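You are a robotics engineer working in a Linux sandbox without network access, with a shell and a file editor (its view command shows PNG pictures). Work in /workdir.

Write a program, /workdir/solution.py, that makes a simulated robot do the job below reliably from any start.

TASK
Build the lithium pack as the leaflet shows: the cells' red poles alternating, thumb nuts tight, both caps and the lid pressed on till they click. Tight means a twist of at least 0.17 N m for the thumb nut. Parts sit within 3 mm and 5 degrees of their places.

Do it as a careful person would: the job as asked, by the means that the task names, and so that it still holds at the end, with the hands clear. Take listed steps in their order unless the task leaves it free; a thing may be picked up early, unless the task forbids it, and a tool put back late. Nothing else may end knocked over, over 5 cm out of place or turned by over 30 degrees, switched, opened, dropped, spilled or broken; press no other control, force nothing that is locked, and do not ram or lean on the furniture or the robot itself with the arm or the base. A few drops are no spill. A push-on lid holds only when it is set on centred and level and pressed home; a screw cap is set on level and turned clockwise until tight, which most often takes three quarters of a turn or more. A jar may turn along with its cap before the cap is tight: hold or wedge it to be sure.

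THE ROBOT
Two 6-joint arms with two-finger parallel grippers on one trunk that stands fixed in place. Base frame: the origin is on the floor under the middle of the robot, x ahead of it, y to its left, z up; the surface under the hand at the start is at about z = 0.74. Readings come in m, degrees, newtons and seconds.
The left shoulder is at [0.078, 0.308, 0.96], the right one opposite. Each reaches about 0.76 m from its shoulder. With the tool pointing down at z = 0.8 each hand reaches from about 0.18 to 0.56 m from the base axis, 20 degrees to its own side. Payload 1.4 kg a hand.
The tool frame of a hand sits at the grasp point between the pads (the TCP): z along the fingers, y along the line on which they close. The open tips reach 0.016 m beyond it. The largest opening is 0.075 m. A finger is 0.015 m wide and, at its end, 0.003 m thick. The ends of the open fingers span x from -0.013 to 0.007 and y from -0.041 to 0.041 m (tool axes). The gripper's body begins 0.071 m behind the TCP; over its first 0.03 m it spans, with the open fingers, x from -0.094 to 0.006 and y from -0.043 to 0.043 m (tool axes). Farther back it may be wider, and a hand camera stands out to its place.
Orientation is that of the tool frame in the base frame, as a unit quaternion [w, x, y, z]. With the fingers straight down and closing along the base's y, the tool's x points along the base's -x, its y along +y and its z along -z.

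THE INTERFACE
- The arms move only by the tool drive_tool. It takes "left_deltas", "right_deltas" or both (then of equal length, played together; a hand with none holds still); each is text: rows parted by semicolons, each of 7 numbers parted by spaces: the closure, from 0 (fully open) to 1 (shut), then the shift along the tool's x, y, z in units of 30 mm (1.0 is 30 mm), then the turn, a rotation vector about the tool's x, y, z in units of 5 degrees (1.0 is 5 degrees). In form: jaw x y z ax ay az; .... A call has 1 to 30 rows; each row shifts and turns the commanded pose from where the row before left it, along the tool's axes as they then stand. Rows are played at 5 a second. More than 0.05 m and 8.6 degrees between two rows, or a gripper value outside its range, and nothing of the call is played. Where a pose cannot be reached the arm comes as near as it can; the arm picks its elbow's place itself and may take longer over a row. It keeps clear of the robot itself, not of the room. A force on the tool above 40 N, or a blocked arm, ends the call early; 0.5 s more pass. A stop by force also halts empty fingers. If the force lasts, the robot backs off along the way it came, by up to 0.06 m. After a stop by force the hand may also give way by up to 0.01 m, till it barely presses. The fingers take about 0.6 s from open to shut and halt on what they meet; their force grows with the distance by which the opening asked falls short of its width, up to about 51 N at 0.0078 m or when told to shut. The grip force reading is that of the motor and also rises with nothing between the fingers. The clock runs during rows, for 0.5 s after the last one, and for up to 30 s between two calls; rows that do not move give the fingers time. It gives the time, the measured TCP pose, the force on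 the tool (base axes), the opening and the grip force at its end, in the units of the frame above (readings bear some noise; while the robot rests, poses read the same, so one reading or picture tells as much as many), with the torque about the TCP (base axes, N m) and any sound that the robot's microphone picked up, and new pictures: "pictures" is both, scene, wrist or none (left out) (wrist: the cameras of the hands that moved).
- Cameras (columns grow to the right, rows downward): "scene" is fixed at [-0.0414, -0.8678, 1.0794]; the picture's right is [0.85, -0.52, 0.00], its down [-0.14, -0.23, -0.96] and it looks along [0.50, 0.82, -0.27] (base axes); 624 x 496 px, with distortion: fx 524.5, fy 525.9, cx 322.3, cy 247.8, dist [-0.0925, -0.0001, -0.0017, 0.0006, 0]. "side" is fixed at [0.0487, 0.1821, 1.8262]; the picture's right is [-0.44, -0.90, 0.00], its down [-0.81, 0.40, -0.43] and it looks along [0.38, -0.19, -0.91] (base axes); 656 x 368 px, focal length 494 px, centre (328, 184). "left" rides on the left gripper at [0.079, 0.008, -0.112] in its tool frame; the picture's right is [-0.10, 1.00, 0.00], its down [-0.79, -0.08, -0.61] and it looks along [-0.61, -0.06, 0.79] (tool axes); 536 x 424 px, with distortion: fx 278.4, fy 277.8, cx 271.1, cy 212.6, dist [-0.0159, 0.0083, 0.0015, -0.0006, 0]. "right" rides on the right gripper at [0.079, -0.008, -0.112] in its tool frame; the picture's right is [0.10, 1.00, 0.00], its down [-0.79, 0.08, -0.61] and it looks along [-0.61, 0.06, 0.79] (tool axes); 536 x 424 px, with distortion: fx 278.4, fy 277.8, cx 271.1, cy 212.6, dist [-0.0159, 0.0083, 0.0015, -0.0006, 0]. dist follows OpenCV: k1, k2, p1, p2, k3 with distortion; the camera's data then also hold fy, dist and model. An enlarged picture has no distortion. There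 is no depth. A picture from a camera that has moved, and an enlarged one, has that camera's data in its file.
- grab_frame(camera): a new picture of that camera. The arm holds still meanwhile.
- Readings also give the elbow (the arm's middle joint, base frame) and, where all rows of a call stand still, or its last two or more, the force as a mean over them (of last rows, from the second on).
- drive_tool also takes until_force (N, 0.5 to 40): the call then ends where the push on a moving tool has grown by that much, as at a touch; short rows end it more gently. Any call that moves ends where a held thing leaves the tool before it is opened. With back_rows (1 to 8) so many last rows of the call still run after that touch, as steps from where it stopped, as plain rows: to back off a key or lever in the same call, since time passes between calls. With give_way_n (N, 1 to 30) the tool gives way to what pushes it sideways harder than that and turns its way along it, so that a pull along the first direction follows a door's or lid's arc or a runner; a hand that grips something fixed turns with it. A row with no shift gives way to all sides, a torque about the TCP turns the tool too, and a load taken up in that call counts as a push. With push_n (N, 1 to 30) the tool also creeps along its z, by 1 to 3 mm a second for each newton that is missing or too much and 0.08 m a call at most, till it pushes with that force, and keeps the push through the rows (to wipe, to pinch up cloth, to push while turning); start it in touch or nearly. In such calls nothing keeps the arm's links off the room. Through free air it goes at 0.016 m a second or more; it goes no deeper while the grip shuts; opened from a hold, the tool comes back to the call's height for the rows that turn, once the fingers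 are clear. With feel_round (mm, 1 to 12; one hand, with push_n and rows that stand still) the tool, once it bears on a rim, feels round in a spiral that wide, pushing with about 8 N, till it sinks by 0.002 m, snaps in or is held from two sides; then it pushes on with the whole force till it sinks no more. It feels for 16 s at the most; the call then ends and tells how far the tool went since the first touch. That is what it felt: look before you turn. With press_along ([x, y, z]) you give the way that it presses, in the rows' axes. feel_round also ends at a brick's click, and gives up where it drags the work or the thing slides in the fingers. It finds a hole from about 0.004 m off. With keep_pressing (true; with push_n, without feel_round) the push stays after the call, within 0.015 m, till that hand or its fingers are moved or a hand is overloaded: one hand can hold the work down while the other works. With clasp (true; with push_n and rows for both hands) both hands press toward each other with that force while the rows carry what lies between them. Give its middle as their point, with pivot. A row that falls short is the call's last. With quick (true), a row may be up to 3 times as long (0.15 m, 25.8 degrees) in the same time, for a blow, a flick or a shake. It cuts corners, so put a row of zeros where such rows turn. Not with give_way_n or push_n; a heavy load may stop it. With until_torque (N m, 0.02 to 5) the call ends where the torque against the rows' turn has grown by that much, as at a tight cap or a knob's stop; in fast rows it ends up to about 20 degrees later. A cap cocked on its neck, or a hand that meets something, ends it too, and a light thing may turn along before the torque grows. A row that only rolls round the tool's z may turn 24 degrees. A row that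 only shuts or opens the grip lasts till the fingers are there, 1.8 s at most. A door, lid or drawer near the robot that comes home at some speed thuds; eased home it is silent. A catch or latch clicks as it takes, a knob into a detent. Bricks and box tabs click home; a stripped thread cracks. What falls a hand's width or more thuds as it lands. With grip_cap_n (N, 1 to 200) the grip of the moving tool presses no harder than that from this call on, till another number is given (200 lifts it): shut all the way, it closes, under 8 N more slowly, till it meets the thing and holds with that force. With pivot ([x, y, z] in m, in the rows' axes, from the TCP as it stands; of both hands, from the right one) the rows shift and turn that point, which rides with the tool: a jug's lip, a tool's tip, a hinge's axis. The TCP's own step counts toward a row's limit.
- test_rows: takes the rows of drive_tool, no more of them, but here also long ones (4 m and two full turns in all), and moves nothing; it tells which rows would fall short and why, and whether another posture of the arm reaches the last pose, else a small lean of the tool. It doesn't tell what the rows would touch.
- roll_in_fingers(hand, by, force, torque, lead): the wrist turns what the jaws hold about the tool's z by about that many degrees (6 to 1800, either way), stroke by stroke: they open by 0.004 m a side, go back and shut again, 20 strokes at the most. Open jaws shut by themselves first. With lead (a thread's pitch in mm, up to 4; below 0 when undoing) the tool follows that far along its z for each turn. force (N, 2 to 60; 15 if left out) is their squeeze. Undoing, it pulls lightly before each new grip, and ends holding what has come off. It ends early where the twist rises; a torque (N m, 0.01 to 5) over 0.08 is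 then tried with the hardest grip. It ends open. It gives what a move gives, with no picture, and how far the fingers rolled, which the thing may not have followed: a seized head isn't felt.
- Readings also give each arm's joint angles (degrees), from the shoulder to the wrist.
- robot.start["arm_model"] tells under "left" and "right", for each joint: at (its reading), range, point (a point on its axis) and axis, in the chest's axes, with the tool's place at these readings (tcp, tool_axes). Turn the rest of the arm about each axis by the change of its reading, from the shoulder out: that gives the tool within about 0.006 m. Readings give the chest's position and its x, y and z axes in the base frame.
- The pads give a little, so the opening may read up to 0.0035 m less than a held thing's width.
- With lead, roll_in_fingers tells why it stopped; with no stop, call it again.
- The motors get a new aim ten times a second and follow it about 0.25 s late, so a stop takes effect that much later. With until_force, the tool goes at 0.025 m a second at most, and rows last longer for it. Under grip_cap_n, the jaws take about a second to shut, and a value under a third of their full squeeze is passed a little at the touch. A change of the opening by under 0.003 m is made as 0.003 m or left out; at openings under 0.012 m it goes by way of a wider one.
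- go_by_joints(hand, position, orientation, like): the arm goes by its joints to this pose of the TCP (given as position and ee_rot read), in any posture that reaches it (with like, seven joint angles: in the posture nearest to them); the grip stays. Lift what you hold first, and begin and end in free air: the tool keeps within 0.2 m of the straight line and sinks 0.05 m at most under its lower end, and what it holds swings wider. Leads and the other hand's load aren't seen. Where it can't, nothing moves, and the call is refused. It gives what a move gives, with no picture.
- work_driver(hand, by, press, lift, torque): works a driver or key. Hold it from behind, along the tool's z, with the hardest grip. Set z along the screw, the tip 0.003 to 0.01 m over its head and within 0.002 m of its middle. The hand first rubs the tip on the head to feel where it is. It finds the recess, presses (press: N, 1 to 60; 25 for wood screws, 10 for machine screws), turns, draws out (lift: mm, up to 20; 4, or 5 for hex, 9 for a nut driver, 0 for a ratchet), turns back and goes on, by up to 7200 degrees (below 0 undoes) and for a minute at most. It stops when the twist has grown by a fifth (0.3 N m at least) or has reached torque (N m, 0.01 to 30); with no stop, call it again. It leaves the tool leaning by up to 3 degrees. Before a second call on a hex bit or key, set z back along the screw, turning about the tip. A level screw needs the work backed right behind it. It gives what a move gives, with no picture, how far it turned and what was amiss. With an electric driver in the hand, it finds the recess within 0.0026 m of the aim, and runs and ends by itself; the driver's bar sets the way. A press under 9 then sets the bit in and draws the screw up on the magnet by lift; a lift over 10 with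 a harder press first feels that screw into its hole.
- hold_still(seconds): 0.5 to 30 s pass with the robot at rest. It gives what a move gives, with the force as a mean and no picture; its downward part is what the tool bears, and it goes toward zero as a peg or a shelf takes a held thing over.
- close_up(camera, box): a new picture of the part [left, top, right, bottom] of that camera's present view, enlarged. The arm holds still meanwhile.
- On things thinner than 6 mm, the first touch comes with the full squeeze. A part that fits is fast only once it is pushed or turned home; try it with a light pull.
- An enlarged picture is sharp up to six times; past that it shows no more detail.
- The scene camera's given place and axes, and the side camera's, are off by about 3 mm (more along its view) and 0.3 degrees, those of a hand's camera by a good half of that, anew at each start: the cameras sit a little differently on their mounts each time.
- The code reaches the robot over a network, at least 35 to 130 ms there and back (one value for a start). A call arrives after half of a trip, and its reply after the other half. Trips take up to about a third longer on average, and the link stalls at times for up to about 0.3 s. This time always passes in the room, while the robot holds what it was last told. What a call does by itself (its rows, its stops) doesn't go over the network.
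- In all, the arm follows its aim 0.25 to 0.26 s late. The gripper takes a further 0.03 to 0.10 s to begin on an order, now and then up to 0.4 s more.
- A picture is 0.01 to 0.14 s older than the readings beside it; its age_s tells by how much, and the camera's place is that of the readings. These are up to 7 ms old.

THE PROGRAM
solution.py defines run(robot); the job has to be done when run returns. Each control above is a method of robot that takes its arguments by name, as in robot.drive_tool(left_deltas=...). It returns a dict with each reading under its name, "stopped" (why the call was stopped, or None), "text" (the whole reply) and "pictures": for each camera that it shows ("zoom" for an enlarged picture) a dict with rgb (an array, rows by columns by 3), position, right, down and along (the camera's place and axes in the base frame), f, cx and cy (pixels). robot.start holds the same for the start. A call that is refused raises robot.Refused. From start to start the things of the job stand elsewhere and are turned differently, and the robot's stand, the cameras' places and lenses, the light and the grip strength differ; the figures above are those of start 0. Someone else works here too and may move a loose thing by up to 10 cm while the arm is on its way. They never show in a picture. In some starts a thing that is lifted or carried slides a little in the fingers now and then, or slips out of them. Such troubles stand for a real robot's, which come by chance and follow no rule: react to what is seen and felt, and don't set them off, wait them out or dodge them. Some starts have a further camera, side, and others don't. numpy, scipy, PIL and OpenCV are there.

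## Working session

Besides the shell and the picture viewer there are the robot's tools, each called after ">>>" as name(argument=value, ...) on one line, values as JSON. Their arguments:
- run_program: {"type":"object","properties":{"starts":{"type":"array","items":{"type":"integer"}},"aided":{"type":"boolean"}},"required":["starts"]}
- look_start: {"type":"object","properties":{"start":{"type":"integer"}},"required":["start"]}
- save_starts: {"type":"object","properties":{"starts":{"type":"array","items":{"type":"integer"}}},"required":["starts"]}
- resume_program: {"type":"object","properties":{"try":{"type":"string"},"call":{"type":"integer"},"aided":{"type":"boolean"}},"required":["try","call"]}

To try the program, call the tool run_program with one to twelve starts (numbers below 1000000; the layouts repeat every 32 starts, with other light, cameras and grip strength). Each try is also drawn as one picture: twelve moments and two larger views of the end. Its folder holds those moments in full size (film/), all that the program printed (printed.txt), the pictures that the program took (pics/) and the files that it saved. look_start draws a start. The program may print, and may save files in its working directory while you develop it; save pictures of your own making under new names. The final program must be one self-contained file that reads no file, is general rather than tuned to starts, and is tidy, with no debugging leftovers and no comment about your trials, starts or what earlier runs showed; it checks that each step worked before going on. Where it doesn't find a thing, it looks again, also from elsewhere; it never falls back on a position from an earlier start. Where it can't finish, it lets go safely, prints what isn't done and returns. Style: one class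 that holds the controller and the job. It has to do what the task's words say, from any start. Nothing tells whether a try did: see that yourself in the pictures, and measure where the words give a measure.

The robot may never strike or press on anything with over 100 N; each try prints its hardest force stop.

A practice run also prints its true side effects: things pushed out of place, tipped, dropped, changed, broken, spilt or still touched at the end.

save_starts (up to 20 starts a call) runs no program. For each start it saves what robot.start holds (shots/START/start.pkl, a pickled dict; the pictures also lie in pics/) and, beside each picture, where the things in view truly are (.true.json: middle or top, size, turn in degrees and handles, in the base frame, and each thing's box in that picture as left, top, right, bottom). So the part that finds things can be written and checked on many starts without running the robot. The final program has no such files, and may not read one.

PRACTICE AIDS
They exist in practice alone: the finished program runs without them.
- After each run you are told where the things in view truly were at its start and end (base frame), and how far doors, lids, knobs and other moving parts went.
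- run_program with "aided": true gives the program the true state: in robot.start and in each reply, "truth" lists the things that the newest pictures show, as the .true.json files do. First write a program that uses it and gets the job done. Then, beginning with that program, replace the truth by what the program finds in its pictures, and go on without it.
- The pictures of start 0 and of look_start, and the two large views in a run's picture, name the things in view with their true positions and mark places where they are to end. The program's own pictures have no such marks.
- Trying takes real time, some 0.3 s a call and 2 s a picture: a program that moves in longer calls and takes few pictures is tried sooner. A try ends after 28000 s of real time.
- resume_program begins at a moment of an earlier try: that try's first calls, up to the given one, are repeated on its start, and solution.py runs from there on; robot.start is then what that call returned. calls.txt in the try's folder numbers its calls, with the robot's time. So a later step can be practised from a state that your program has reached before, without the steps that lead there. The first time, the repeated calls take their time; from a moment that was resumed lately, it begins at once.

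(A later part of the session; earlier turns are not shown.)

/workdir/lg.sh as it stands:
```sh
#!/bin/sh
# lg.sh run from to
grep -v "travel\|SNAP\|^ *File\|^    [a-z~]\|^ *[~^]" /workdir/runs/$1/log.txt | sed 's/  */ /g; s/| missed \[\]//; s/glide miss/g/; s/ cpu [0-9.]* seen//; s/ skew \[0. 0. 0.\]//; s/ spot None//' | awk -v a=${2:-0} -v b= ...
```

```bash
cd /workdir; cat src/60_class.py
```

```text
# ---------------------------------------------------------------- the controller and the job

ON_TABLE, MISFIT = scatter(0, 0, 0.25, 0.1, 0.1, 0), scatter(0.3, 0.3, 0.6, 0.25, 0.25, 0.25)
# How a thing may have moved unseen: in the fingers, on another thing, on the table.
SLIDE, JOG, PUSH = scatter(3, 3, 5, 4, 4, 4), scatter(2, 2, 3, 2, 2, 3), scatter(7, 7, 0, 0, 0, 7)
OFFSETS, PLAY, SAG, STAND, MOUNT = (slice(k, k + 6) for k in range(0, 30, 6))
ARM_ERRORS = np.r_[np.array([0.3, 0.5, 0.35, 4, 1.3, 3.2, 0.06, 0.08, 0.05, 0.08, 0.08, 0.1, 0, 0.02, 0.05, 0.08, 0.17, 0]) * DEG,
                   np.sqrt(np.diag(scatter(20, 6, 4, 0.17, 0.55, 0.28))), np.sqrt(np.diag(scatter(1.3, 1.3, 2.2, 0.2, 0.2, 0.2)))]
USUAL_SAG, USUAL_STAND = np.array([[0, 0.08, 0.07, 0.7, 1.06, 0], [0, 0, 0, 0, -0.88, 0]]) * DEG
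BACKLASH = np.array([0.12, 0, 0, 0, 0.05, 0.02]) * DEG
# Viewpoints of the left hand (x, y, z, yaw, outward tilt); the right hand's are mirrored.
VIEWPOINTS = [(0.25, 0.10, 1.00, -10, -8), (0.33, 0.11, 1.00, -20, 14), (0.34, 0.27, 0.98, -100, 0), (0.38, 0.38, 1.00, 10, 16),
              (0.33, 0.27, 0.98, 80, 0), (0.25, 0.42, 1.00, 25, -8)]
PARKED = (0.20, 0.50, 1.00, 50, 0)
by_cost = attrgetter("cost")


class PackBuilder:
    def __init__(self, robot):
        self.robot = robot
        self.shapes = {kind: assemble(solids) for kind, solids in SOLIDS.items()}
        self.skins = {kind: skin(solids) for kind, solids in SOLIDS.items()}
        self.hands = [self.new_hand(name, number) for number, name in enumerate(("left", "right"))]
        kinds = [kind for kind, count in STOCK.items() for _ in range(count)]
        self.things = [Record(name=f"{kind} {k}", kind=kind, parent=None, pose=np.eye(4), known=False, lost=False, trace=None, misses=0,
                              columns=slice(60 + 6 * k, 66 + 6 * k)) for k, kind in enumerate(kinds)]
        self.case, self.rack = self.things[:2]
        self.body = Record(name="body", kind="body", parent=None, pose=np.eye(4))
        self.covariance = np.zeros((60 + 6 * len(kinds),) * 2)
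        self.seats = [Record(name=f"{kind} at ({x}, {y})", kind=kind, pose=planar(x * MM, y * MM, z * MM, yaw * DEG),
                             part=None, fast=False, done=False) for kind, x, y, z, yaw in LEAFLET]
        self.table, self.clicked, self.tried, self.dice = None, False, [], np.random.default_rng(0)
        self.doubt_arms()

    def new_hand(self, name, number):
        start = self.robot.start
        points = np.array(start["arm_model"][name]["point"]) + start["chest position"]
        hand = Record(name=name, side=1 - 2 * number, base=np.r_[points[0, :2], points[1, 2]], parent=None, held=None,
                      columns=slice(30 * number, 30 * number + 30), errors=np.zeros(30), lash=np.zeros(6), trim=np.zeros(6), weight=0.0,
                      aim=self.reading(start, name), opening=start[name + "_opening"], jaw=0.0, white=None,
                      posture=start[name + "_joint angles"], adrift=False)
        hand.mount = inv(hand.aim) @ self.picture_pose(start["pictures"][name])
        hand.joints = hand.wanted = joints_for(hand.base, hand.aim)
        return hand

    @staticmethod
    def reading(reply, name):
        return rigid(reply[name + "_position"], Rotation.from_quat(np.roll(reply[name + "_ee_rot"], -1)).as_rotvec())

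    @staticmethod
    def picture_pose(picture):
        axes = np.c_[picture["right"], picture["down"], picture["along"]]
        return rigid(picture["position"], Rotation.from_matrix(axes).as_rotvec())

    def of_kind(self, kind):
        return [thing for thing in self.things if thing.kind == kind]

    # ------------------------------------------------------------ the filter

    def doubt_arms(self):
        """Starts the arms' errors afresh: large in each joint, but small at the tool in a usual pose."""
        self.covariance[:] = 0
        for hand in self.hands:
            hand.errors[:] = 0
            hand.errors[SAG], hand.errors[STAND] = USUAL_SAG, USUAL_STAND
            self.covariance[hand.columns, hand.columns] = np.diag(ARM_ERRORS**2)
            now, hand.joints = hand.joints, joints_for(hand.base, rigid(hand.base + [0.32, 0, -0.1]) @ DOWN)
            self.refresh(hand)
            rows = (adjoint(inv(hand.pose)) @ hand.jacobian)[:3]
            shared = self.covariance @ rows.T
            self.covariance -= shared @ solve(rows @ shared + np.eye(3) * (2 * MM)**2, shared.T)
            self.joints_now(hand, now)

    def loads(self, hand, joints):
        """The torques on the joints from the arm itself, and from what the hand bears."""
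        frames = chain(hand.base, joints)
        middle = apply(hand.held.pose, np.array([[0, 0, 0.05]])) if hand.held else np.zeros((1, 3))
        return own_torques(frames), torques(frames, apply(frames[..., 6, :, :], middle)[..., 0, :], hand.weight)

    def bend(self, hand, joints):
        """By how much the true joint angles exceed their readings."""
        return hand.errors[OFFSETS] + hand.errors[PLAY] + hand.lash + hand.errors[SAG] * sum(self.loads(hand, joints))

    @staticmethod
    def stand(hand):
        return rigid(hand.base) @ motion(hand.errors[STAND]) @ rigid(-hand.base)

    def refresh(self, hand):
        """Works out the true tool and camera poses, and how they depend on the arm's errors."""
        frames = self.stand(hand) @ chain(hand.base, hand.joints + self.bend(hand, hand.joints))
        hand.pose, hand.camera = frames[6], frames[6] @ hand.mount @ motion(hand.errors[MOUNT])
        axes = (frames[:6, :3, :3] @ AXES[..., None])[..., 0]
        screws = np.c_[np.cross(frames[:6, :3, 3], axes), axes].T
        hand.jacobian = np.zeros((6, len(self.covariance)))
        hand.jacobian[:, hand.columns][:, :24] = np.c_[screws, screws, screws * sum(self.loads(hand, hand.joints)),
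                                                       adjoint(rigid(hand.base))]

    def joints_now(self, hand, joints):
        """Takes in new joint readings; the play in the joints is the less known the more they moved."""
        moved = abs(joints - hand.joints)
        kept = np.exp(-moved.sum() / 0.6 - moved / (1.0 * DEG))
        columns = np.arange(len(self.covariance))[hand.columns][PLAY]
        hand.errors[PLAY] *= kept
        self.covariance[columns] *= kept[:, None]
        self.covariance[:, columns] *= kept
        self.covariance[columns, columns] += (1 - kept**2) * ARM_ERRORS[PLAY]**2
        hand.lash = np.clip(hand.lash + hand.joints - joints, -BACKLASH, BACKLASH)
        hand.joints = joints
        self.refresh(hand)

    def world(self, thing):
        return self.world(thing.parent) @ thing.pose if thing.parent else thing.pose

    def jacobian(self, thing):
        """How a thing's place in the world depends on the filter's state."""
        if hasattr(thing, "jacobian"):
            return thing.jacobian
        rows = self.jacobian(thing.parent).copy() if thing.parent else np.zeros((6, len(self.covariance)))
        if thing.columns:
            rows[:, thing.columns] = adjoint(self.world(thing))
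        return rows

    def attach(self, thing, parent, pose, spread):
        """Gives a thing a new parent (the table, a hand, the rack or the case) and pose on it."""
        thing.parent, thing.pose, thing.known, thing.misses = parent, pose, True, 0
        self.covariance[thing.columns] = self.covariance[:, thing.columns] = 0
        self.loosen(thing, spread)

    def hand_over(self, thing, parent, ideal, kept, spread, frame=np.eye(4)):
        """Passes a thing to a new parent.  Seen at a frame on it, only the kept parts of its offset from an ideal pose remain."""
        place = self.world(thing) @ frame
        offset = twist(inv((self.world(parent) if parent else np.eye(4)) @ ideal @ frame) @ place) * kept
        change = np.eye(len(self.covariance))
        change[thing.columns] = (adjoint(frame) @ np.diag(kept) @ adjoint(inv(place))
                                 @ (self.jacobian(thing) - (self.jacobian(parent) if parent else 0)))
        self.covariance = change @ self.covariance @ change.T
        thing.parent, thing.pose = parent, ideal @ frame @ motion(offset) @ inv(frame)
        self.loosen(thing, adjoint(frame) @ spread @ adjoint(frame).T)

    def loosen(self, thing, spread):
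        self.covariance[thing.columns, thing.columns] += free_motions(thing.kind, spread)

    def foresee(self, hand, thing):
        """A thing's pose in the camera, with its dependence on the state."""
        rows = self.jacobian(thing) - hand.jacobian
        rows[:, hand.columns][:, MOUNT] -= adjoint(hand.camera)
        return inv(hand.camera) @ self.world(thing), adjoint(inv(self.world(thing))) @ rows

    def correct(self, rows, fit):
        """Updates the whole state by one thing's fit."""
        shared = self.covariance @ rows.T
        gain = shared @ inv(np.eye(6) + fit.information @ rows @ shared)
        change = gain @ fit.pull
        self.covariance -= gain @ fit.information @ shared.T
        self.covariance = (self.covariance + self.covariance.T) / 2
        for thing in self.things:
            thing.pose = thing.pose @ motion(change[thing.columns])
        for hand in self.hands:
            hand.errors += change[hand.columns]
            self.refresh(hand)

    def touch(self, part, excess):
        """Takes in that a held part stands on the pack, lower by an excess than it was thought to be."""
        if abs(excess) > 2 * MM:
            self.loosen(part, own_axes(self.world(part), SLIDE) / 4)
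        information = np.outer(np.r_[Z, 0, 0, 0], np.r_[Z, 0, 0, 0]) / MM**2
        self.correct(adjoint(inv(self.world(part))) @ (self.jacobian(part) - self.jacobian(self.case)),
                     Record(information=information, pull=-excess * information[2]))

    # ------------------------------------------------------------ seeing

    def take_picture(self, hand, box=None):
        if box is None:
            picture = self.robot.grab_frame(camera=hand.name)["pictures"][hand.name]
        else:
            picture = self.robot.close_up(camera=hand.name, box=[int(v) for v in box])["pictures"]["zoom"]
        return self.develop(hand, picture)

    def develop(self, hand, picture):
        rgb, lens = picture["rgb"], np.array([picture["f"], picture.get("fy", picture["f"]), picture["cx"] - 0.5, picture["cy"] - 0.5])
        if "dist" in picture:
            matrix = np.array([[lens[0], 0, lens[2]], [0, lens[1], lens[3]], [0, 0, 1]])
            rgb = cv2.undistort(rgb, matrix, np.array(picture["dist"], float))
        return Record(hand=hand, lens=lens, rgb=rgb.astype(np.float32), raw=rgb, opening=hand.opening, seen=[],
                      whole=(np.zeros(2, int), np.array(rgb.shape[1::-1])),
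                      joints=joints_for(hand.base, self.picture_pose(picture) @ inv(hand.mount)))

    def prepare(self, view):
        """Sorts a picture's colours and masks out the gripper."""
        hand = view.hand
        self.joints_now(hand, view.joints)
        view.shades = shades(view.raw, hand.white)
        view.gripper = assemble(gripper_solids(view.opening))
        items = [(view.gripper, inv(hand.camera) @ hand.pose)] + self.items(view, [hand.held] if hand.held else [])
        view.blocked = self.widen(render(view.lens, view.whole, items).owner == 0, 3 + view.lens[0] / 280)

    @staticmethod
    def widen(mask, pixels):
        return cv2.dilate(mask.astype(np.uint8), np.ones((2 * int(pixels) + 1,) * 2, np.uint8)) > 0

    def items(self, view, things):
        return [(self.shapes[thing.kind], inv(view.hand.camera) @ self.world(thing)) for thing in things]

    def others(self, thing=None):
        """The known things but for this one and what rides on it."""
        return [t for t in self.things if t.known and t is not thing and (thing is None or t.parent is not thing)]

    def riders(self, thing):
        return [t for t in self.things if t.parent is thing]

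    def surface(self, thing, company):
        """The skin of a thing together with that of others, in its axes, less what they cover of each other."""
        members = [(other.kind, inv(self.world(thing)) @ self.world(other)) for other in [thing] + company]
        points = np.vstack([np.c_[apply(pose, self.skins[kind][:, :3]), self.skins[kind][:, 3:6] @ pose[:3, :3].T, self.skins[kind][:, 6:]]
                            for kind, pose in members])
        for kind, pose in members * bool(company):
            ahead = apply(inv(pose), points[:, :3] + np.multiply.outer((0.005, 0.017), points[:, 3:6])) / MM
            for dx, dy, z0, z1, x, y in BOXES[kind]:
                bare = (abs(ahead - (x, y, (z0 + z1) / 2)) > np.array([dx, dy, z1 - z0]) / 2).any(2).all(0)
                points, ahead = points[bare], ahead[:, bare]
        return points

    def marks(self, view, thing, pose, reach):
        """The outline of a thing at a pose, as far as nothing hides it."""
        if thing.kind == "fingers":
            shape, around, blocked = view.gripper, [], np.zeros_like(view.blocked)
            blocked[int(view.lens[3]) + 25:] = True
        else:
            shape, blocked = self.shapes[thing.kind], view.blocked
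            around = [(self.shapes[t.kind], pose @ t.pose) for t in self.riders(thing)] + self.items(view, self.others(thing) + [self.body])
        pixels = project(view.lens, apply(pose, shape.corners))
        low, high = np.clip([pixels.min(0) - 7 - reach, pixels.max(0) + 8 + reach], 1, view.whole[1] - 1).astype(int)
        if (high - low).min() < 12:
            return None
        scene = render(view.lens, (low, high), [(shape, pose)] + around, 2 if view.lens[0] < 500 else 1)
        marks = outline(view, shape, pose, scene, blocked, reach)
        marks.pose = pose
        return marks if marks.sharp.sum() >= 6 else None

    def align(self, view, thing, guess, spread, step, reach):
        """Fits a thing's edges to the picture, starting a small motion away from its guessed pose."""
        marks, size = None, np.diag([1, 1, 1] + [0.7 * norm(np.ptp(self.shapes.get(thing.kind, view.gripper).corners, axis=0))] * 3)
        for reach in [r for r in (36, 24, 16, 10, 6) if r < 1.3 * reach] + [4, 3]:
            pose = guess @ motion(step)
            if marks is None or norm(size @ twist(inv(marks.pose) @ pose)) * view.lens[0] > 2.5 * pose[2, 3] or reach == 4 < marks.reach / 2:
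                marks = self.marks(view, thing, pose, reach)
                if marks is None:
                    return None
                marks.reach = reach
            target, found = find_edges(view, marks, pose, reach)
            for _ in range(3):
                pose = guess @ motion(step)
                seen = apply(pose, marks.points)
                error = target - (project(view.lens, seen) * marks.normals).sum(1)
                slope = marks.normals * view.lens[:2] / seen[:, 2:]
                slope = np.c_[slope, -(slope * seen[:, :2]).sum(1) / seen[:, 2]] @ pose[:3, :3]
< truncated lines 257-334 >
...), scatter(40, 40, 0, 0, 0, 15), 1500))
        found = [pose @ motion(best_step(lambda steps: merit(pose @ motion(steps)), PUSH / 2, 100))
                 for pose in [np.eye(4), *found @ planar(np.array([0, -50, 50, -100, 100]) * MM, 0)]]
        self.case.pose = self.case.pose @ max(found, key=merit)
        self.loosen(self.case, PUSH / 4)

    def track_fingers(self, view):
        """The open fingers show how the camera sits on the hand."""
        fingers = Record(name="fingers", kind="fingers", parent=view.hand, pose=np.eye(4), columns=None)
        guess, rows = self.foresee(view.hand, fingers)
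        fit = self.align(view, fingers, guess, 3 * rows @ self.covariance @ rows.T, np.zeros(6), 9)
        if fit and fit.quality > 0.5:
            self.correct(rows, blurred(fit, scatter(0.8, 0.8, 0.8, 1, 1, 1)))

    def discover(self, view, thing, farthest=0.82):
        """Searches the picture's unexplained part for a thing whose place is not known."""
        paints, sign, radius = (LOST_SIGNS if thing.lost else SIGNS)[thing.kind]
        paints, pitch, last = list(map(PAINTS.index, paints.split())), max(4, radius / 5) * MM, thing.pose
        nearest = 0.13 if self.table is None else self.table[0, 0] - 0.03
        spots = np.stack(np.meshgrid(np.arange(nearest, farthest, pitch), np.arange(-0.72, 0.72, pitch), TABLE + sign[2] * MM), -1)[:, :, 0]
        hidden = self.hidden(view, thing, False, paints if thing.lost else range(len(PAINTS)))
        seen = apply(inv(view.hand.camera), spots)
        shade, inside = pick(np.where(hidden, -1, view.shades), project(view.lens, seen))
        near = np.any([norm(spots[..., :2] - hand.base[:2], axis=2) < 0.74 for hand in self.hands], 0) & (norm(seen, axis=2) < 0.62)
        likeness = LIKENESS[shade][..., paints].max(-1) * (inside & (shade >= 0) & near)
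        patch = np.subtract(*(cv2.GaussianBlur(likeness, (0, 0), radius * MM / pitch * k) for k in (0.5, 1.6)))
        peaks = np.argwhere((patch > 0.15) & (patch == cv2.dilate(patch, np.ones((7, 7)))))
        for row, column in sorted(peaks, key=lambda peak: -patch[tuple(peak)])[:6]:
            finds, places = [], list(self.places(view, thing, spots[row, column], hidden))
            for pose, spread in places + [(last, 4 * PUSH + ON_TABLE)] * (thing is self.case and thing.trace is not None):
                if thing in (self.case, self.rack) and np.cos(heading(pose) - heading(last)) < 0:
                    pose = pose @ planar(0, 0, 0, np.pi)
                self.attach(thing, None, pose, spread)
                if thing.kind in ("case", "cell") and not self.riders(thing):
                    self.face(thing, [view])
                guess, rows = self.foresee(view.hand, thing)
                reach = view.lens[0] / (9 if thing is self.case else 30)
                fit = self.align(view, thing, guess, rows @ self.covariance @ rows.T, np.zeros(6), reach)
                if fit and fit.count >= 20 and self.plausible(view, thing, fit):
                    finds.append(Record(cost=fit.length * (0.6 - fit.quality), pose=thing.pose, spread=spread, rows=rows, fit=fit))
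            if finds:
                best = min(finds, key=by_cost)
                self.attach(thing, None, best.pose, best.spread)
                self.correct(best.rows, best.fit)
                for rider in self.riders(thing):
                    rider.known = True
                view.seen.append(thing)
                return True
        thing.pose, thing.known = last, False
        return False

    def find_seated(self, view, thing):
        """A lost part may have dropped into the seat that is being filled."""
        seat, last = min(self.seats, key=attrgetter("done")), thing.pose
        if thing.lost and seat.kind == thing.kind and not seat.part and self.case.known:
            self.attach(thing, self.case, self.goal(seat), JOG / 2)
            guess, rows = self.foresee(view.hand, thing)
            fit = self.align(view, thing, guess, rows @ self.covariance @ rows.T, np.zeros(6), 6)
            if fit and fit.count >= 20 and min(fit.quality, fit.weakest + 0.1) > 0.75:
                self.correct(rows, fit)
                seat.part, thing.lost = thing, False
                return True
            thing.pose, thing.parent, thing.known = last, None, False
        return False

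    def find_tipped(self, view, thing):
        """A lost lid may lie on its side, with its label up."""
        if thing.lost and thing.kind == "lid":
            thing.kind, thing.lost = "tipped lid", False
            if not self.discover(view, thing):
                thing.kind, thing.lost = "lid", True
        return thing.known

    def places(self, view, thing, spot, hidden):
        """The poses at which a thing fills a patch seen towards a spot.  A lost part may rest in any way, also on other things."""
        _, sign, radius = (LOST_SIGNS if thing.lost else SIGNS)[thing.kind]
        eye, points = view.hand.camera[:3, 3], self.surface(thing, self.riders(thing))
        decks = [other for other in self.others(thing) if thing.lost and other.kind in DECKS and (other is self.case) == (thing.kind == "lid")]
        for rest, deck in product(GRIPS[thing.kind].rests if thing.lost else [np.eye(4)], [None] + decks):
            middle = apply(rest, np.array([sign]) * MM)[0]
            level = self.world(deck)[2, 3] + DECKS[deck.kind] * MM if deck else TABLE
            origin, rest = rigid(eye + (spot - eye) * (eye[2] - level - middle[2]) / (eye[2] - spot[2])), rigid(-middle) @ rest
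            if deck and apart(thing.kind, origin @ rest, deck.kind, self.world(deck)) > MM:
                continue
            ground = scatter(0, 0, 4, 6, 6, 0) if deck else ON_TABLE
            roam = scatter(radius / 2, radius / 2, 0, 0, 0, 120 * (thing.kind not in ROUND or abs(rest[2, 2]) < 0.5)) + ground * bool(deck)
            seen = inv(view.hand.camera) @ origin
            step = motion(best_step(lambda steps: agreement(view, points, seen @ motion(steps) @ rest, hidden)[0], roam, 900))
            merit, covered, whole = agreement(view, points, seen @ step @ rest, hidden)
            if covered > 0.6 * whole and merit > 0.15 * covered:
                for yaw in (0, 180, 90, -90)[:1 if abs(rest[2, 2]) > 0.5 else 4 if thing.kind in ROUND else 2]:
                    pose = origin @ step @ planar(0, 0, 0, yaw * DEG) @ rest
                    yield pose, own_axes(pose, scatter(15, 15, 0, 0, 0, 15) + ground)

    def plausible(self, view, thing, fit):
        """Whether a fit counts as a find.

        The lid's handle is shorter than its label.  A small part has bare table round it, unlike its drawing on the leaflet."""
        if thing.kind == "lid":
            merit, covered, _ = agreement(view, self.skins["lid"], fit.pose @ planar(np.array([-0.07, 0.07]), 0), view.blocked)
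            if (merit > 0.25 * covered + 20).any():
                return False
        if thing.kind not in SMALL:
            return fit.quality > 0.6 and fit.weakest > 0.4
        middle = planar(*footprint(thing.kind, view.hand.camera @ fit.pose)[0], TABLE, np.arange(40) * 9 * DEG)
        ring = apply(inv(view.hand.camera) @ middle, np.array([[0.016, 0, 0], [0.022, 0, 0]]))
        shade, inside = pick(np.where(self.hidden(view, None, False), -1, view.shades), project(view.lens, ring))
        shade = shade[inside & (shade >= 0)]
        grounds = [0] if self.world(thing)[0, 3] > 0.53 else [0, PAINTS.index("white")]
        bare = LIKENESS[shade][:, grounds].max(1).mean() > 0.65 - 0.15 * thing.lost if len(shade) > 15 else thing.lost
        return bare and fit.quality > 0.75 - 0.1 * thing.lost - 0.1 * (view.lens[0] > 500)

    def forget(self, thing):
        """Gives up a thing's place; after the survey, a light part counts as lost and may have toppled."""
        thing.pose, thing.parent, thing.known, thing.kind = self.world(thing), None, False, thing.kind.removeprefix("tipped ")
        if not thing.lost:
            thing.trace = thing.pose[:2, 3]
        thing.lost = thing.kind in TOPPLING and self.table is not None
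        for seat in self.seats:
            if seat.part is thing:
                seat.part, seat.fast, seat.done = None, False, False

    def evidence(self, view, thing, missed):
        """By how many those seen of a thing and its riders outnumber those that should show and do not."""
        return sum((t in view.seen) - (t in missed) for t in [thing] + self.riders(thing))

    def study(self, view, farthest=0.82):
        """Follows the known things in a picture and searches it for the missing ones."""
        self.prepare(view)
        self.register(view)
        for thing in self.others():
            if thing.kind in SMALL and not thing.parent and self.clearance(thing.pose[None], CORE, [thing])[0] < -0.004:
                self.forget(thing)
        missed = [thing for thing in self.others()[::-1] if self.track(view, thing) is False]
        if self.case.known and self.evidence(view, self.case, missed) < -1:
            pack = [self.case] + self.riders(self.case)
            self.register_pack(view)
            view.seen = [thing for thing in view.seen if thing not in pack]
            missed = [thing for thing in missed if thing not in pack] + [thing for thing in pack if self.track(view, thing) is False]
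        for thing in self.others():
            evidence = self.evidence(view, thing, missed)
            thing.misses = 0 if evidence > 0 else thing.misses + (evidence < 0)
            if thing.misses > 1 and not thing.parent and (thing is not self.rack or self.riders(thing)):
                self.forget(thing)
        for kind in STOCK:
            for thing in sorted(self.of_kind(kind), key=attrgetter("lost"), reverse=True):
                if not (thing.known or thing.parent or self.find_tipped(view, thing) or self.discover(view, thing, farthest)
                        or self.find_seated(view, thing)):
                    break
        return view

    def shaken(self, view):
        """Whether a picture as a whole is off its place, as when the camera is not yet at rest."""
        self.prepare(view)
        scene = render(view.lens, view.whole, self.items(view, [t for t in self.others() if t.parent not in self.hands]), 0.25)
        rows, columns = np.nonzero(scene.owner >= 0)
        shifts = np.array(list(product(range(-24, 25, 6), repeat=2)))
        shade, inside = pick(np.where(view.blocked, -1, view.shades), 4 * np.c_[columns, rows] + shifts[:, None])
        inside &= shade >= 0
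        merits = (LIKENESS[shade, scene.paint[rows, columns]] * inside).sum(1) / (inside.sum(1) + 100)
        return merits.max() > merits[len(shifts) // 2] + 0.08

    def look(self, hand):
        """Takes and studies a picture.  How a lost part rests is told from an enlarged one."""
        view = self.take_picture(hand)
        if self.shaken(view):
            self.drive(hand, np.zeros((2, 6)))
            view = self.take_picture(hand)
        self.study(view)
        for thing in [thing for thing in view.seen if thing.lost]:
            pixels, size = project(view.lens, apply(self.foresee(hand, thing)[0], self.shapes[thing.kind].corners)), view.whole[1]
            half = size * np.clip(1.2 * (np.ptp(pixels, axis=0) / size).max(), 0.12, 0.5)
            middle = np.clip(pixels.mean(0), half, size - half)
            enlarged = self.take_picture(hand, np.r_[middle - half, middle + half])
            self.forget(thing)
            self.prepare(enlarged)
            thing.lost = not self.discover(enlarged, thing)
        return view

    def face(self, thing, views):
        """Turns the model of the case or of a cell so that its red marks lie where the pictures show them."""
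        marks, votes = self.skins[thing.kind][self.skins[thing.kind][:, 7] == PAINTS.index("red")], np.zeros(2)
        for view in views:
            self.prepare(view)
            both = inv(view.hand.camera) @ thing.pose @ planar(0, 0, 0, np.array([0, np.pi]))
            votes += agreement(view, marks, both, self.hidden(view, thing, True))[0]
        if votes[1] > votes[0] + 15:
            thing.pose = thing.pose @ planar(0, 0, 0, np.pi)
            self.covariance[thing.columns] *= np.tile([-1, -1, 1], 2)[:, None]
            self.covariance[:, thing.columns] *= np.tile([-1, -1, 1], 2)

    def map_table(self, views):
        """The usable table top: from its near edge, where it gets bright, as far as things stand on it."""
        ahead = np.arange(0.12, 0.4, 0.002)
        spots = np.stack(np.meshgrid(ahead, np.linspace(-0.35, 0.35, 71), TABLE), -1)[:, :, 0]
        sums = np.zeros((2, len(ahead)))
        for view in views:
            self.prepare(view)
            light = (view.raw[..., 1] / view.hand.white[1]) * ~self.hidden(view, None, False)
            light, inside = pick(light, project(view.lens, apply(inv(view.hand.camera), spots)))
            sums += (np.minimum(light, 0.8) * inside).sum(0), (inside & (light > 0)).sum(0)
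        light = np.where(sums[1] > 3, sums[0] / (sums[1] + 1e-9), 0.4)
        edge, sideways = ahead[6 + (light[6:] - light[:-6]).argmax()], [self.world(thing)[1, 3] for thing in self.others()]
        self.table = np.array([[max(edge + 0.01, 0.175), min(sideways)], [edge + 0.38, max(sideways)]])

    def survey(self):
        """Pictures the table from both hands, learns the arms' errors and finds all parts."""
        views = []
        for hand in self.hands:
            self.park(hand)
        for hand in self.hands:
            for viewpoint in VIEWPOINTS:
                self.travel(hand, self.viewpoint(hand, *viewpoint))
                views.append(self.take_picture(hand))
            self.park(hand)
        self.make_out(views)
        return views

    def make_out(self, views):
        now = [hand.joints for hand in self.hands]
        for hand in self.hands:
            pixels = np.vstack([view.raw[:170:4, ::4].reshape(-1, 3) for view in views if view.hand is hand]).astype(float)
            pixels = pixels[pixels[:, 0] > pixels[:, 2]]
            hand.white = np.median(pixels[pixels.sum(1) > np.percentile(pixels.sum(1), 55)], 0)
        for x, spacer in zip((-0.055, 0, 0.055), self.of_kind("spacer")):
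            spacer.parent, spacer.pose = self.rack, rigid((x, 0, 0.008))
        for _ in range(2):
            self.doubt_arms()
            for thing in self.things:
                thing.known &= thing.kind not in SMALL
                self.loosen(thing, scatter(0.5, 1, 0.3, 0.3, 0.7, 0.5) if thing.parent else scatter(8, 8, 0, 0, 0, 4) + ON_TABLE)
            for view in views:
                self.prepare(view)
                self.track_fingers(view)
                self.study(view, farthest=0.56)
        for view in views:
            self.study(view)
        if self.case.known:
            self.face(self.case, views)
        self.map_table(views)
        for hand, joints in zip(self.hands, now):
            self.joints_now(hand, joints)
```

```bash
cd /workdir; ./lg.sh 036_start31 1138 1175 230; cat devrun.py
```

```text
1139 1682.2 look right lid6  
1140 1683.3 g [-4.1 -1.3 -0.3] [ 0.5 0.1 -0.4] F [-11. -2.3 -1.3] z 131.2
1141 1684.0 g [-2.8 -1.1 -0.8] [ 0.5 0.1 -0.2] F [-12. -2.1 -0.7] z 130.7
1142 1684.8 g [-3.3 -1. -7.5] [ 0.4 0.1 -1.1] F [-1.8 0.2 0.2] z 124.0
1143 1685.8 g [-5.5 -0.2 -9.1] [ 1. 0.2 -1.1] F [ 6.4 1.2 -0.4] z 122.4
1144 1686.5 g [ -5.7 0.4 -12.5] [ 1.1 0.3 -1.3] F [-10.9 -3.7 -1.8] z 119.1
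1145 1686.5 look right lid6  
1146 1687.5 g [-5. -0. -5.4] [ 0.8 0.3 -0.8] F [-12.8 -2.2 -0.3] z 126.2
1147 1688.2 g [ -5.6 -0.8 -10.7] [ 1.1 -0. -1.3] F [9.1 2.4 0.2] z 120.8
1148 1689.0 g [ -6. -0.8 -10.4] [ 1.1 -0. -1.6] F [-10.9 -2.9 -0.7] z 121.2
1149 1689.8 g [-4.9 -0.6 -7.3] [ 0.8 -0. -1.4] F [-5.5 -0.5 0.2] z 124.2
1150 1690.5 g [ -5.9 -0.6 -14. ] [ 1.1 0. -1.8] F [ 7.3 0.9 -1.2] z 117.5
1151 1690.5 look right lid6  
1152 1691.5 g [-5.9 -1.3 -8.3] [ 1. 0.2 -1.3] F [11.4 2.5 -0.6] z 123.2
1153 1692.3 g [-4.9 -0.8 -2.8] [ 0.6 0.1 -0.7] F [-9.3 -2.1 -1. ] z 128.7
1154 1693.0 g [-5.6 0.2 -7.5] [ 1. 0.2 -1.1] F [ 2. 1.2 -0.2] z 124.1
1155 1693.8 g [ 0.7 0.7 -8.4] [0. 0. 0.1] F [-21.3 -4.9 -4.7] z 123.1
1156 1694.8 ! drive_tool {} stopped in row 1 (right hand): the force on the tool passed its limit at 40 N (the readings are from after the stop) []
1156 1694.8 TROUBLE stopped in row 1 (right hand): the force on the tool passed its limit at 40 N (the readings are from after the stop); the commanded pose is now the measured one
1156 1694.8 recover
1156 1694.8 search 
1156 1694.8 fill lid at (0, 0)
1156 1694.8 take [right lid 6 tilt 40 g4 cost 15.0 skew [ 0. 0. 20.] spot [0.585, -0.368]]
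1157 1696.3 jaws 50.4 -> 50.0 0.0
1157 1696.3 anchor right
1160 1698.8 look right | missed ['lid 6'] 
1161 1698.8 forget lid 6
1161 1698.8 look right | missed ['lid 6'] 
1161 1698.8 forget lid 6
1161 1698.8 TROUBLE the lid is not where it should be
1161 1698.8 recover
1161 1698.8 search lid 6
1161 1698.8 look_at 
1161 1698.8 anchor right
1164 1703.6 jaws 75.0 -> 74.9 0.1
1165 1703.6 look right | missed ['lid 6'] 
1165 1703.6 look_at 
1167 1706.4 jaws 75.0 -> 74.9 0.0
1168 1706.4 look right rack1 lid6  
1168 1706.4 fill lid at (0, 0)
1168 1706.4 take [right lid 6 tilt 52 g5 cost 20.2 spot [0.574, -0.361]]
1169 1708.2 jaws 28.4 -> 28.3 0.1
1173 1713.8 look right lid6  
1173 1713.8 line_up right lid 6 0.0015
1174 1715.0 g [ 0. -1.1 5.6] [-0.1 0. 0.4] F [9.7 1.6 1.4] z 136.5
1175 1715.7 g [-1.1 -0.6 -0.1] [0.1 0.1 0.1] F [-9.5 -1.7 0.1] z 130.8
"""development wrapper: logs, overlays, snapshots"""
import os; os.environ['OPENBLAS_NUM_THREADS']='1'
import sys, pickle, json, time, traceback, functools
import numpy as np, cv2
cv2.setNumThreads(1)
import pack
from pack import *
np.set_printoptions(precision=1,suppress=True,linewidth=200)
U=np.repeat([MM,DEG],3)
class Proxy:
    def __init__(s,robot,n=0):
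        s.r=robot; s.n=n; s.start=robot.start; s.Refused=robot.Refused; s.t=robot.start.get('time',0); s.f=open('log.txt','a'); s.depth=0; s.last=None
    def log(s,*a):
        print(f'{s.n:4d} {s.t:6.1f}','  '*s.depth,*a,file=s.f,flush=True)
    def __getattr__(s,name):
        fn=getattr(s.r,name)
        def call(**k):
            s.n+=1
            r=fn(**k); s.t=r.get('time',s.t); s.last=r
            txt=[l for l in r.get('text','').split('\n') if l and not l.startswith(('time','left_','right_','chest','left joints allow','right joints allow','stop'))]
            if name not in('grab_frame','close_up') and (txt or r.get('stopped')): s.log('!',name,{a:b for a,b in k.items() if 'deltas' not in a},str(r.get('stopped')).split(';')[0],txt)
            return r
        return call
def brief(a):
    if isinstance(a,list): return '+'.join(map(brief,a))
    if isinstance(a,Record):
        if hasattr(a,'name'): return a.name
        if hasattr(a,'tools') and not hasattr(a,'take'): return f'[{a.hand.name} {a.thing.name} cost {a.cost:.1f}]'
        if hasattr(a,'take'): return f'[{a.hand.name} {a.thing.name} tilt {np.degrees(np.arcsin(-a.take[2,0])):.0f} g{a.grasp} cost {a.cost:.1f} skew {twist(a.skew)[3:]/DEG} spot {None if a.spot is None else np.round(a.spot.reshape(-1,4,4)[-1,:2,3],3).tolist()}]'
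    if isinstance(a,(int,float,str)): return f'{a:.4g}' if isinstance(a,float) else str(a)
    return ''
def traced(name):
    def f(s,*a,**k):
        if not s.robot: return getattr(PackBuilder,name)(s,*a,**k)
        s.robot.log(name,*[brief(x) for x in a]); s.robot.depth+=1
        try: return getattr(PackBuilder,name)(s,*a,**k)
        except RuntimeError as e:
            if not getattr(e,'told',0): s.robot.log('TROUBLE',e); e.told=1
            raise
        finally: s.robot.depth-=1
    return f
def overlay(b,view,scale=1.5):
    img=cv2.resize(view.raw,None,fx=scale,fy=scale,interpolation=cv2.INTER_CUBIC).copy()
    for t in b.others():
        pose=inv(view.hand.camera)@b.world(t)
        if pose[2,3]<0.02 or pose[2,3]>0.45: continue
        m=b.marks(view,t,pose,1)
        if m is None: continue
        px=(project(view.lens,apply(pose,m.points))+0.5)*scale-0.5
        col=(0,255,0) if t in view.seen else (255,0,255)
        for (x,y),s in zip(px,m.sharp):
            cv2.circle(img,(int(round(x*16)),int(round(y*16))),10 if s else 4,col if s else (0,200,255),-1,cv2.LINE_AA,4)
    return img
SHAPES={}
class Dev(PackBuilder):
    draw=True
    keep=True
    def __getstate__(s): return {k:v for k,v in s.__dict__.items() if k not in('robot','shapes','skins')}
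    def __setstate__(s,d):
        s.__dict__.update(d); s.robot=None
        if not SHAPES: SHAPES.update(shapes={kind: assemble(solids) for kind, solids in SOLIDS.items()},skins={kind: skin(solids) for kind, solids in SOLIDS.items()})
        s.__dict__.update(SHAPES)
    def develop(s,hand,p):
        if s.keep and s.robot:
            os.makedirs('looks',exist_ok=True); q=dict(p); q['rgb']=cv2.imencode('.png',p['rgb'])[1]
            pickle.dump((s,hand,q),open(f'looks/{s.robot.n:04d}.pkl','wb'))
        return super().develop(hand,p)
    def snap(s,tag):
        pickle.dump(s,open(f'state_{s.robot.n}.pkl','wb')); s.robot.log('SNAP',tag)
    def fill(s,seat):
        s.snap(seat.name); return traced('fill')(s,seat)
    def bring_case(s):
        s.snap('case'); return traced('bring_case')(s)
    def insert(s,move,seat):
        s.pending=(move,seat); s.snap('insert'); s.pending=None; return traced('insert')(s,move,seat)
    def fasten(s,hand,seat):
        s.pending=(hand,seat); s.snap('fasten'); s.pending=None; return traced('fasten')(s,hand,seat)
    def look(s,hand,*a,**k):
        t0=time.process_time(); v=super().look(hand,*a,**k)
        held=hand.held
        s.robot.log('look',hand.name,'cpu %.1f'%(time.process_time()-t0),'seen',' '.join(t.name.replace(' ','') for t in v.seen),'| missed',[t.name for t in s.things if t.misses or not t.known],
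                    ('in hand %s'%(twist(held.pose@inv(s.turn_of(held))@GRIPS[held.kind].poses[held.grasp])/U) if held else ''))
        if s.draw:
            os.makedirs('ov',exist_ok=True); cv2.imwrite(f'ov/{s.robot.n:04d}.jpg',overlay(s,v)[:int(330*1.5),:,::-1])
        return v
    def glide(s,hand,pose,*a,**k):
        r=super().glide(hand,pose,*a,**k)
        p=hand.held.pose if hand.held else np.eye(4)
        s.robot.log('glide miss',(hand.pose@p-pose@p)[:3,3]/MM,twist(inv(pose)@hand.pose)[3:]/DEG,'F',np.array(r[hand.name+'_force']),'z %.1f'%((hand.pose@p)[2,3]/MM-740))
        return r
    def set_jaws(s,hand,o):
        r=super().set_jaws(hand,o); s.robot.log('jaws %.1f -> %.1f'%(o/MM,hand.opening/MM),r[hand.name+'_gripper_force']); return r
    def withdraw(s,hand,t):
        traced('withdraw')(s,hand,t)
    def swing(s,hand,nut,tool,sense,*a,**k):
        j=hand.joints[5]; r=super().swing(hand,nut,tool,sense,*a,**k)
        s.robot.log('swing %.0f'%((hand.joints[5]-j)/DEG),'Mz',r[hand.name+'_moment'][2],'nut',(inv(s.case.pose)@s.world(nut))[:3,3]/MM); return r
    def inspect(s,seat):
        o=PackBuilder.offset(s,seat,seat.part); super().inspect(seat); s.robot.log('INSPECT',seat.name,np.r_[o[:3,3]/MM,np.arccos(min(o[2,2],1))/DEG],seat.fast,seat.done)
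    def offset(s,seat,part):
        o=super().offset(seat,part)
        if part.parent in s.hands: s.robot.log('LANDED',seat.kind,o[:3,3]/MM,'tilt %.1f'%(np.arccos(min(o[2,2],1))/DEG),'in' if o[2,3]<GRIPS[seat.kind].entry-0.0035 else 'RIM')
        return o
for name in 'plan_roll shove dislodge stand_up anchor forget recover survey search look_at take lift set_down slide_case line_up travel bear release make_room empty touch'.split():
    setattr(Dev,name,traced(name))
def start(robot,resume=None):
    if resume:
        b=upgrade(pickle.load(open(resume,'rb'))); b.robot=Proxy(robot,int(resume.split('_')[-1][:-4]))
    else: b=Dev(Proxy(robot))
    return b
def guarded(b,fn):
    try: fn()
    except Exception:
        b.robot.log(traceback.format_exc()); print(traceback.format_exc()[-300:])
    b.snap('end')
def replay(run,n):
    """builder before look n of a run, and the view"""
    b,hand,p=pickle.load(open(f'/workdir/runs/{run}/looks/{n:04d}.pkl','rb')); p['rgb']=cv2.imdecode(p['rgb'],1)
    return upgrade(b),b.develop(hand,p)
def upgrade(b):
    b.__dict__.setdefault('tried',[])
    for t in b.things: t.__dict__.setdefault('lost',False); t.__dict__.setdefault('trace',None)
    for h in b.hands: h.__dict__.setdefault('adrift',False); h.__dict__.setdefault('posture',[0,5,0,95,76,90,0])
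    return b
```

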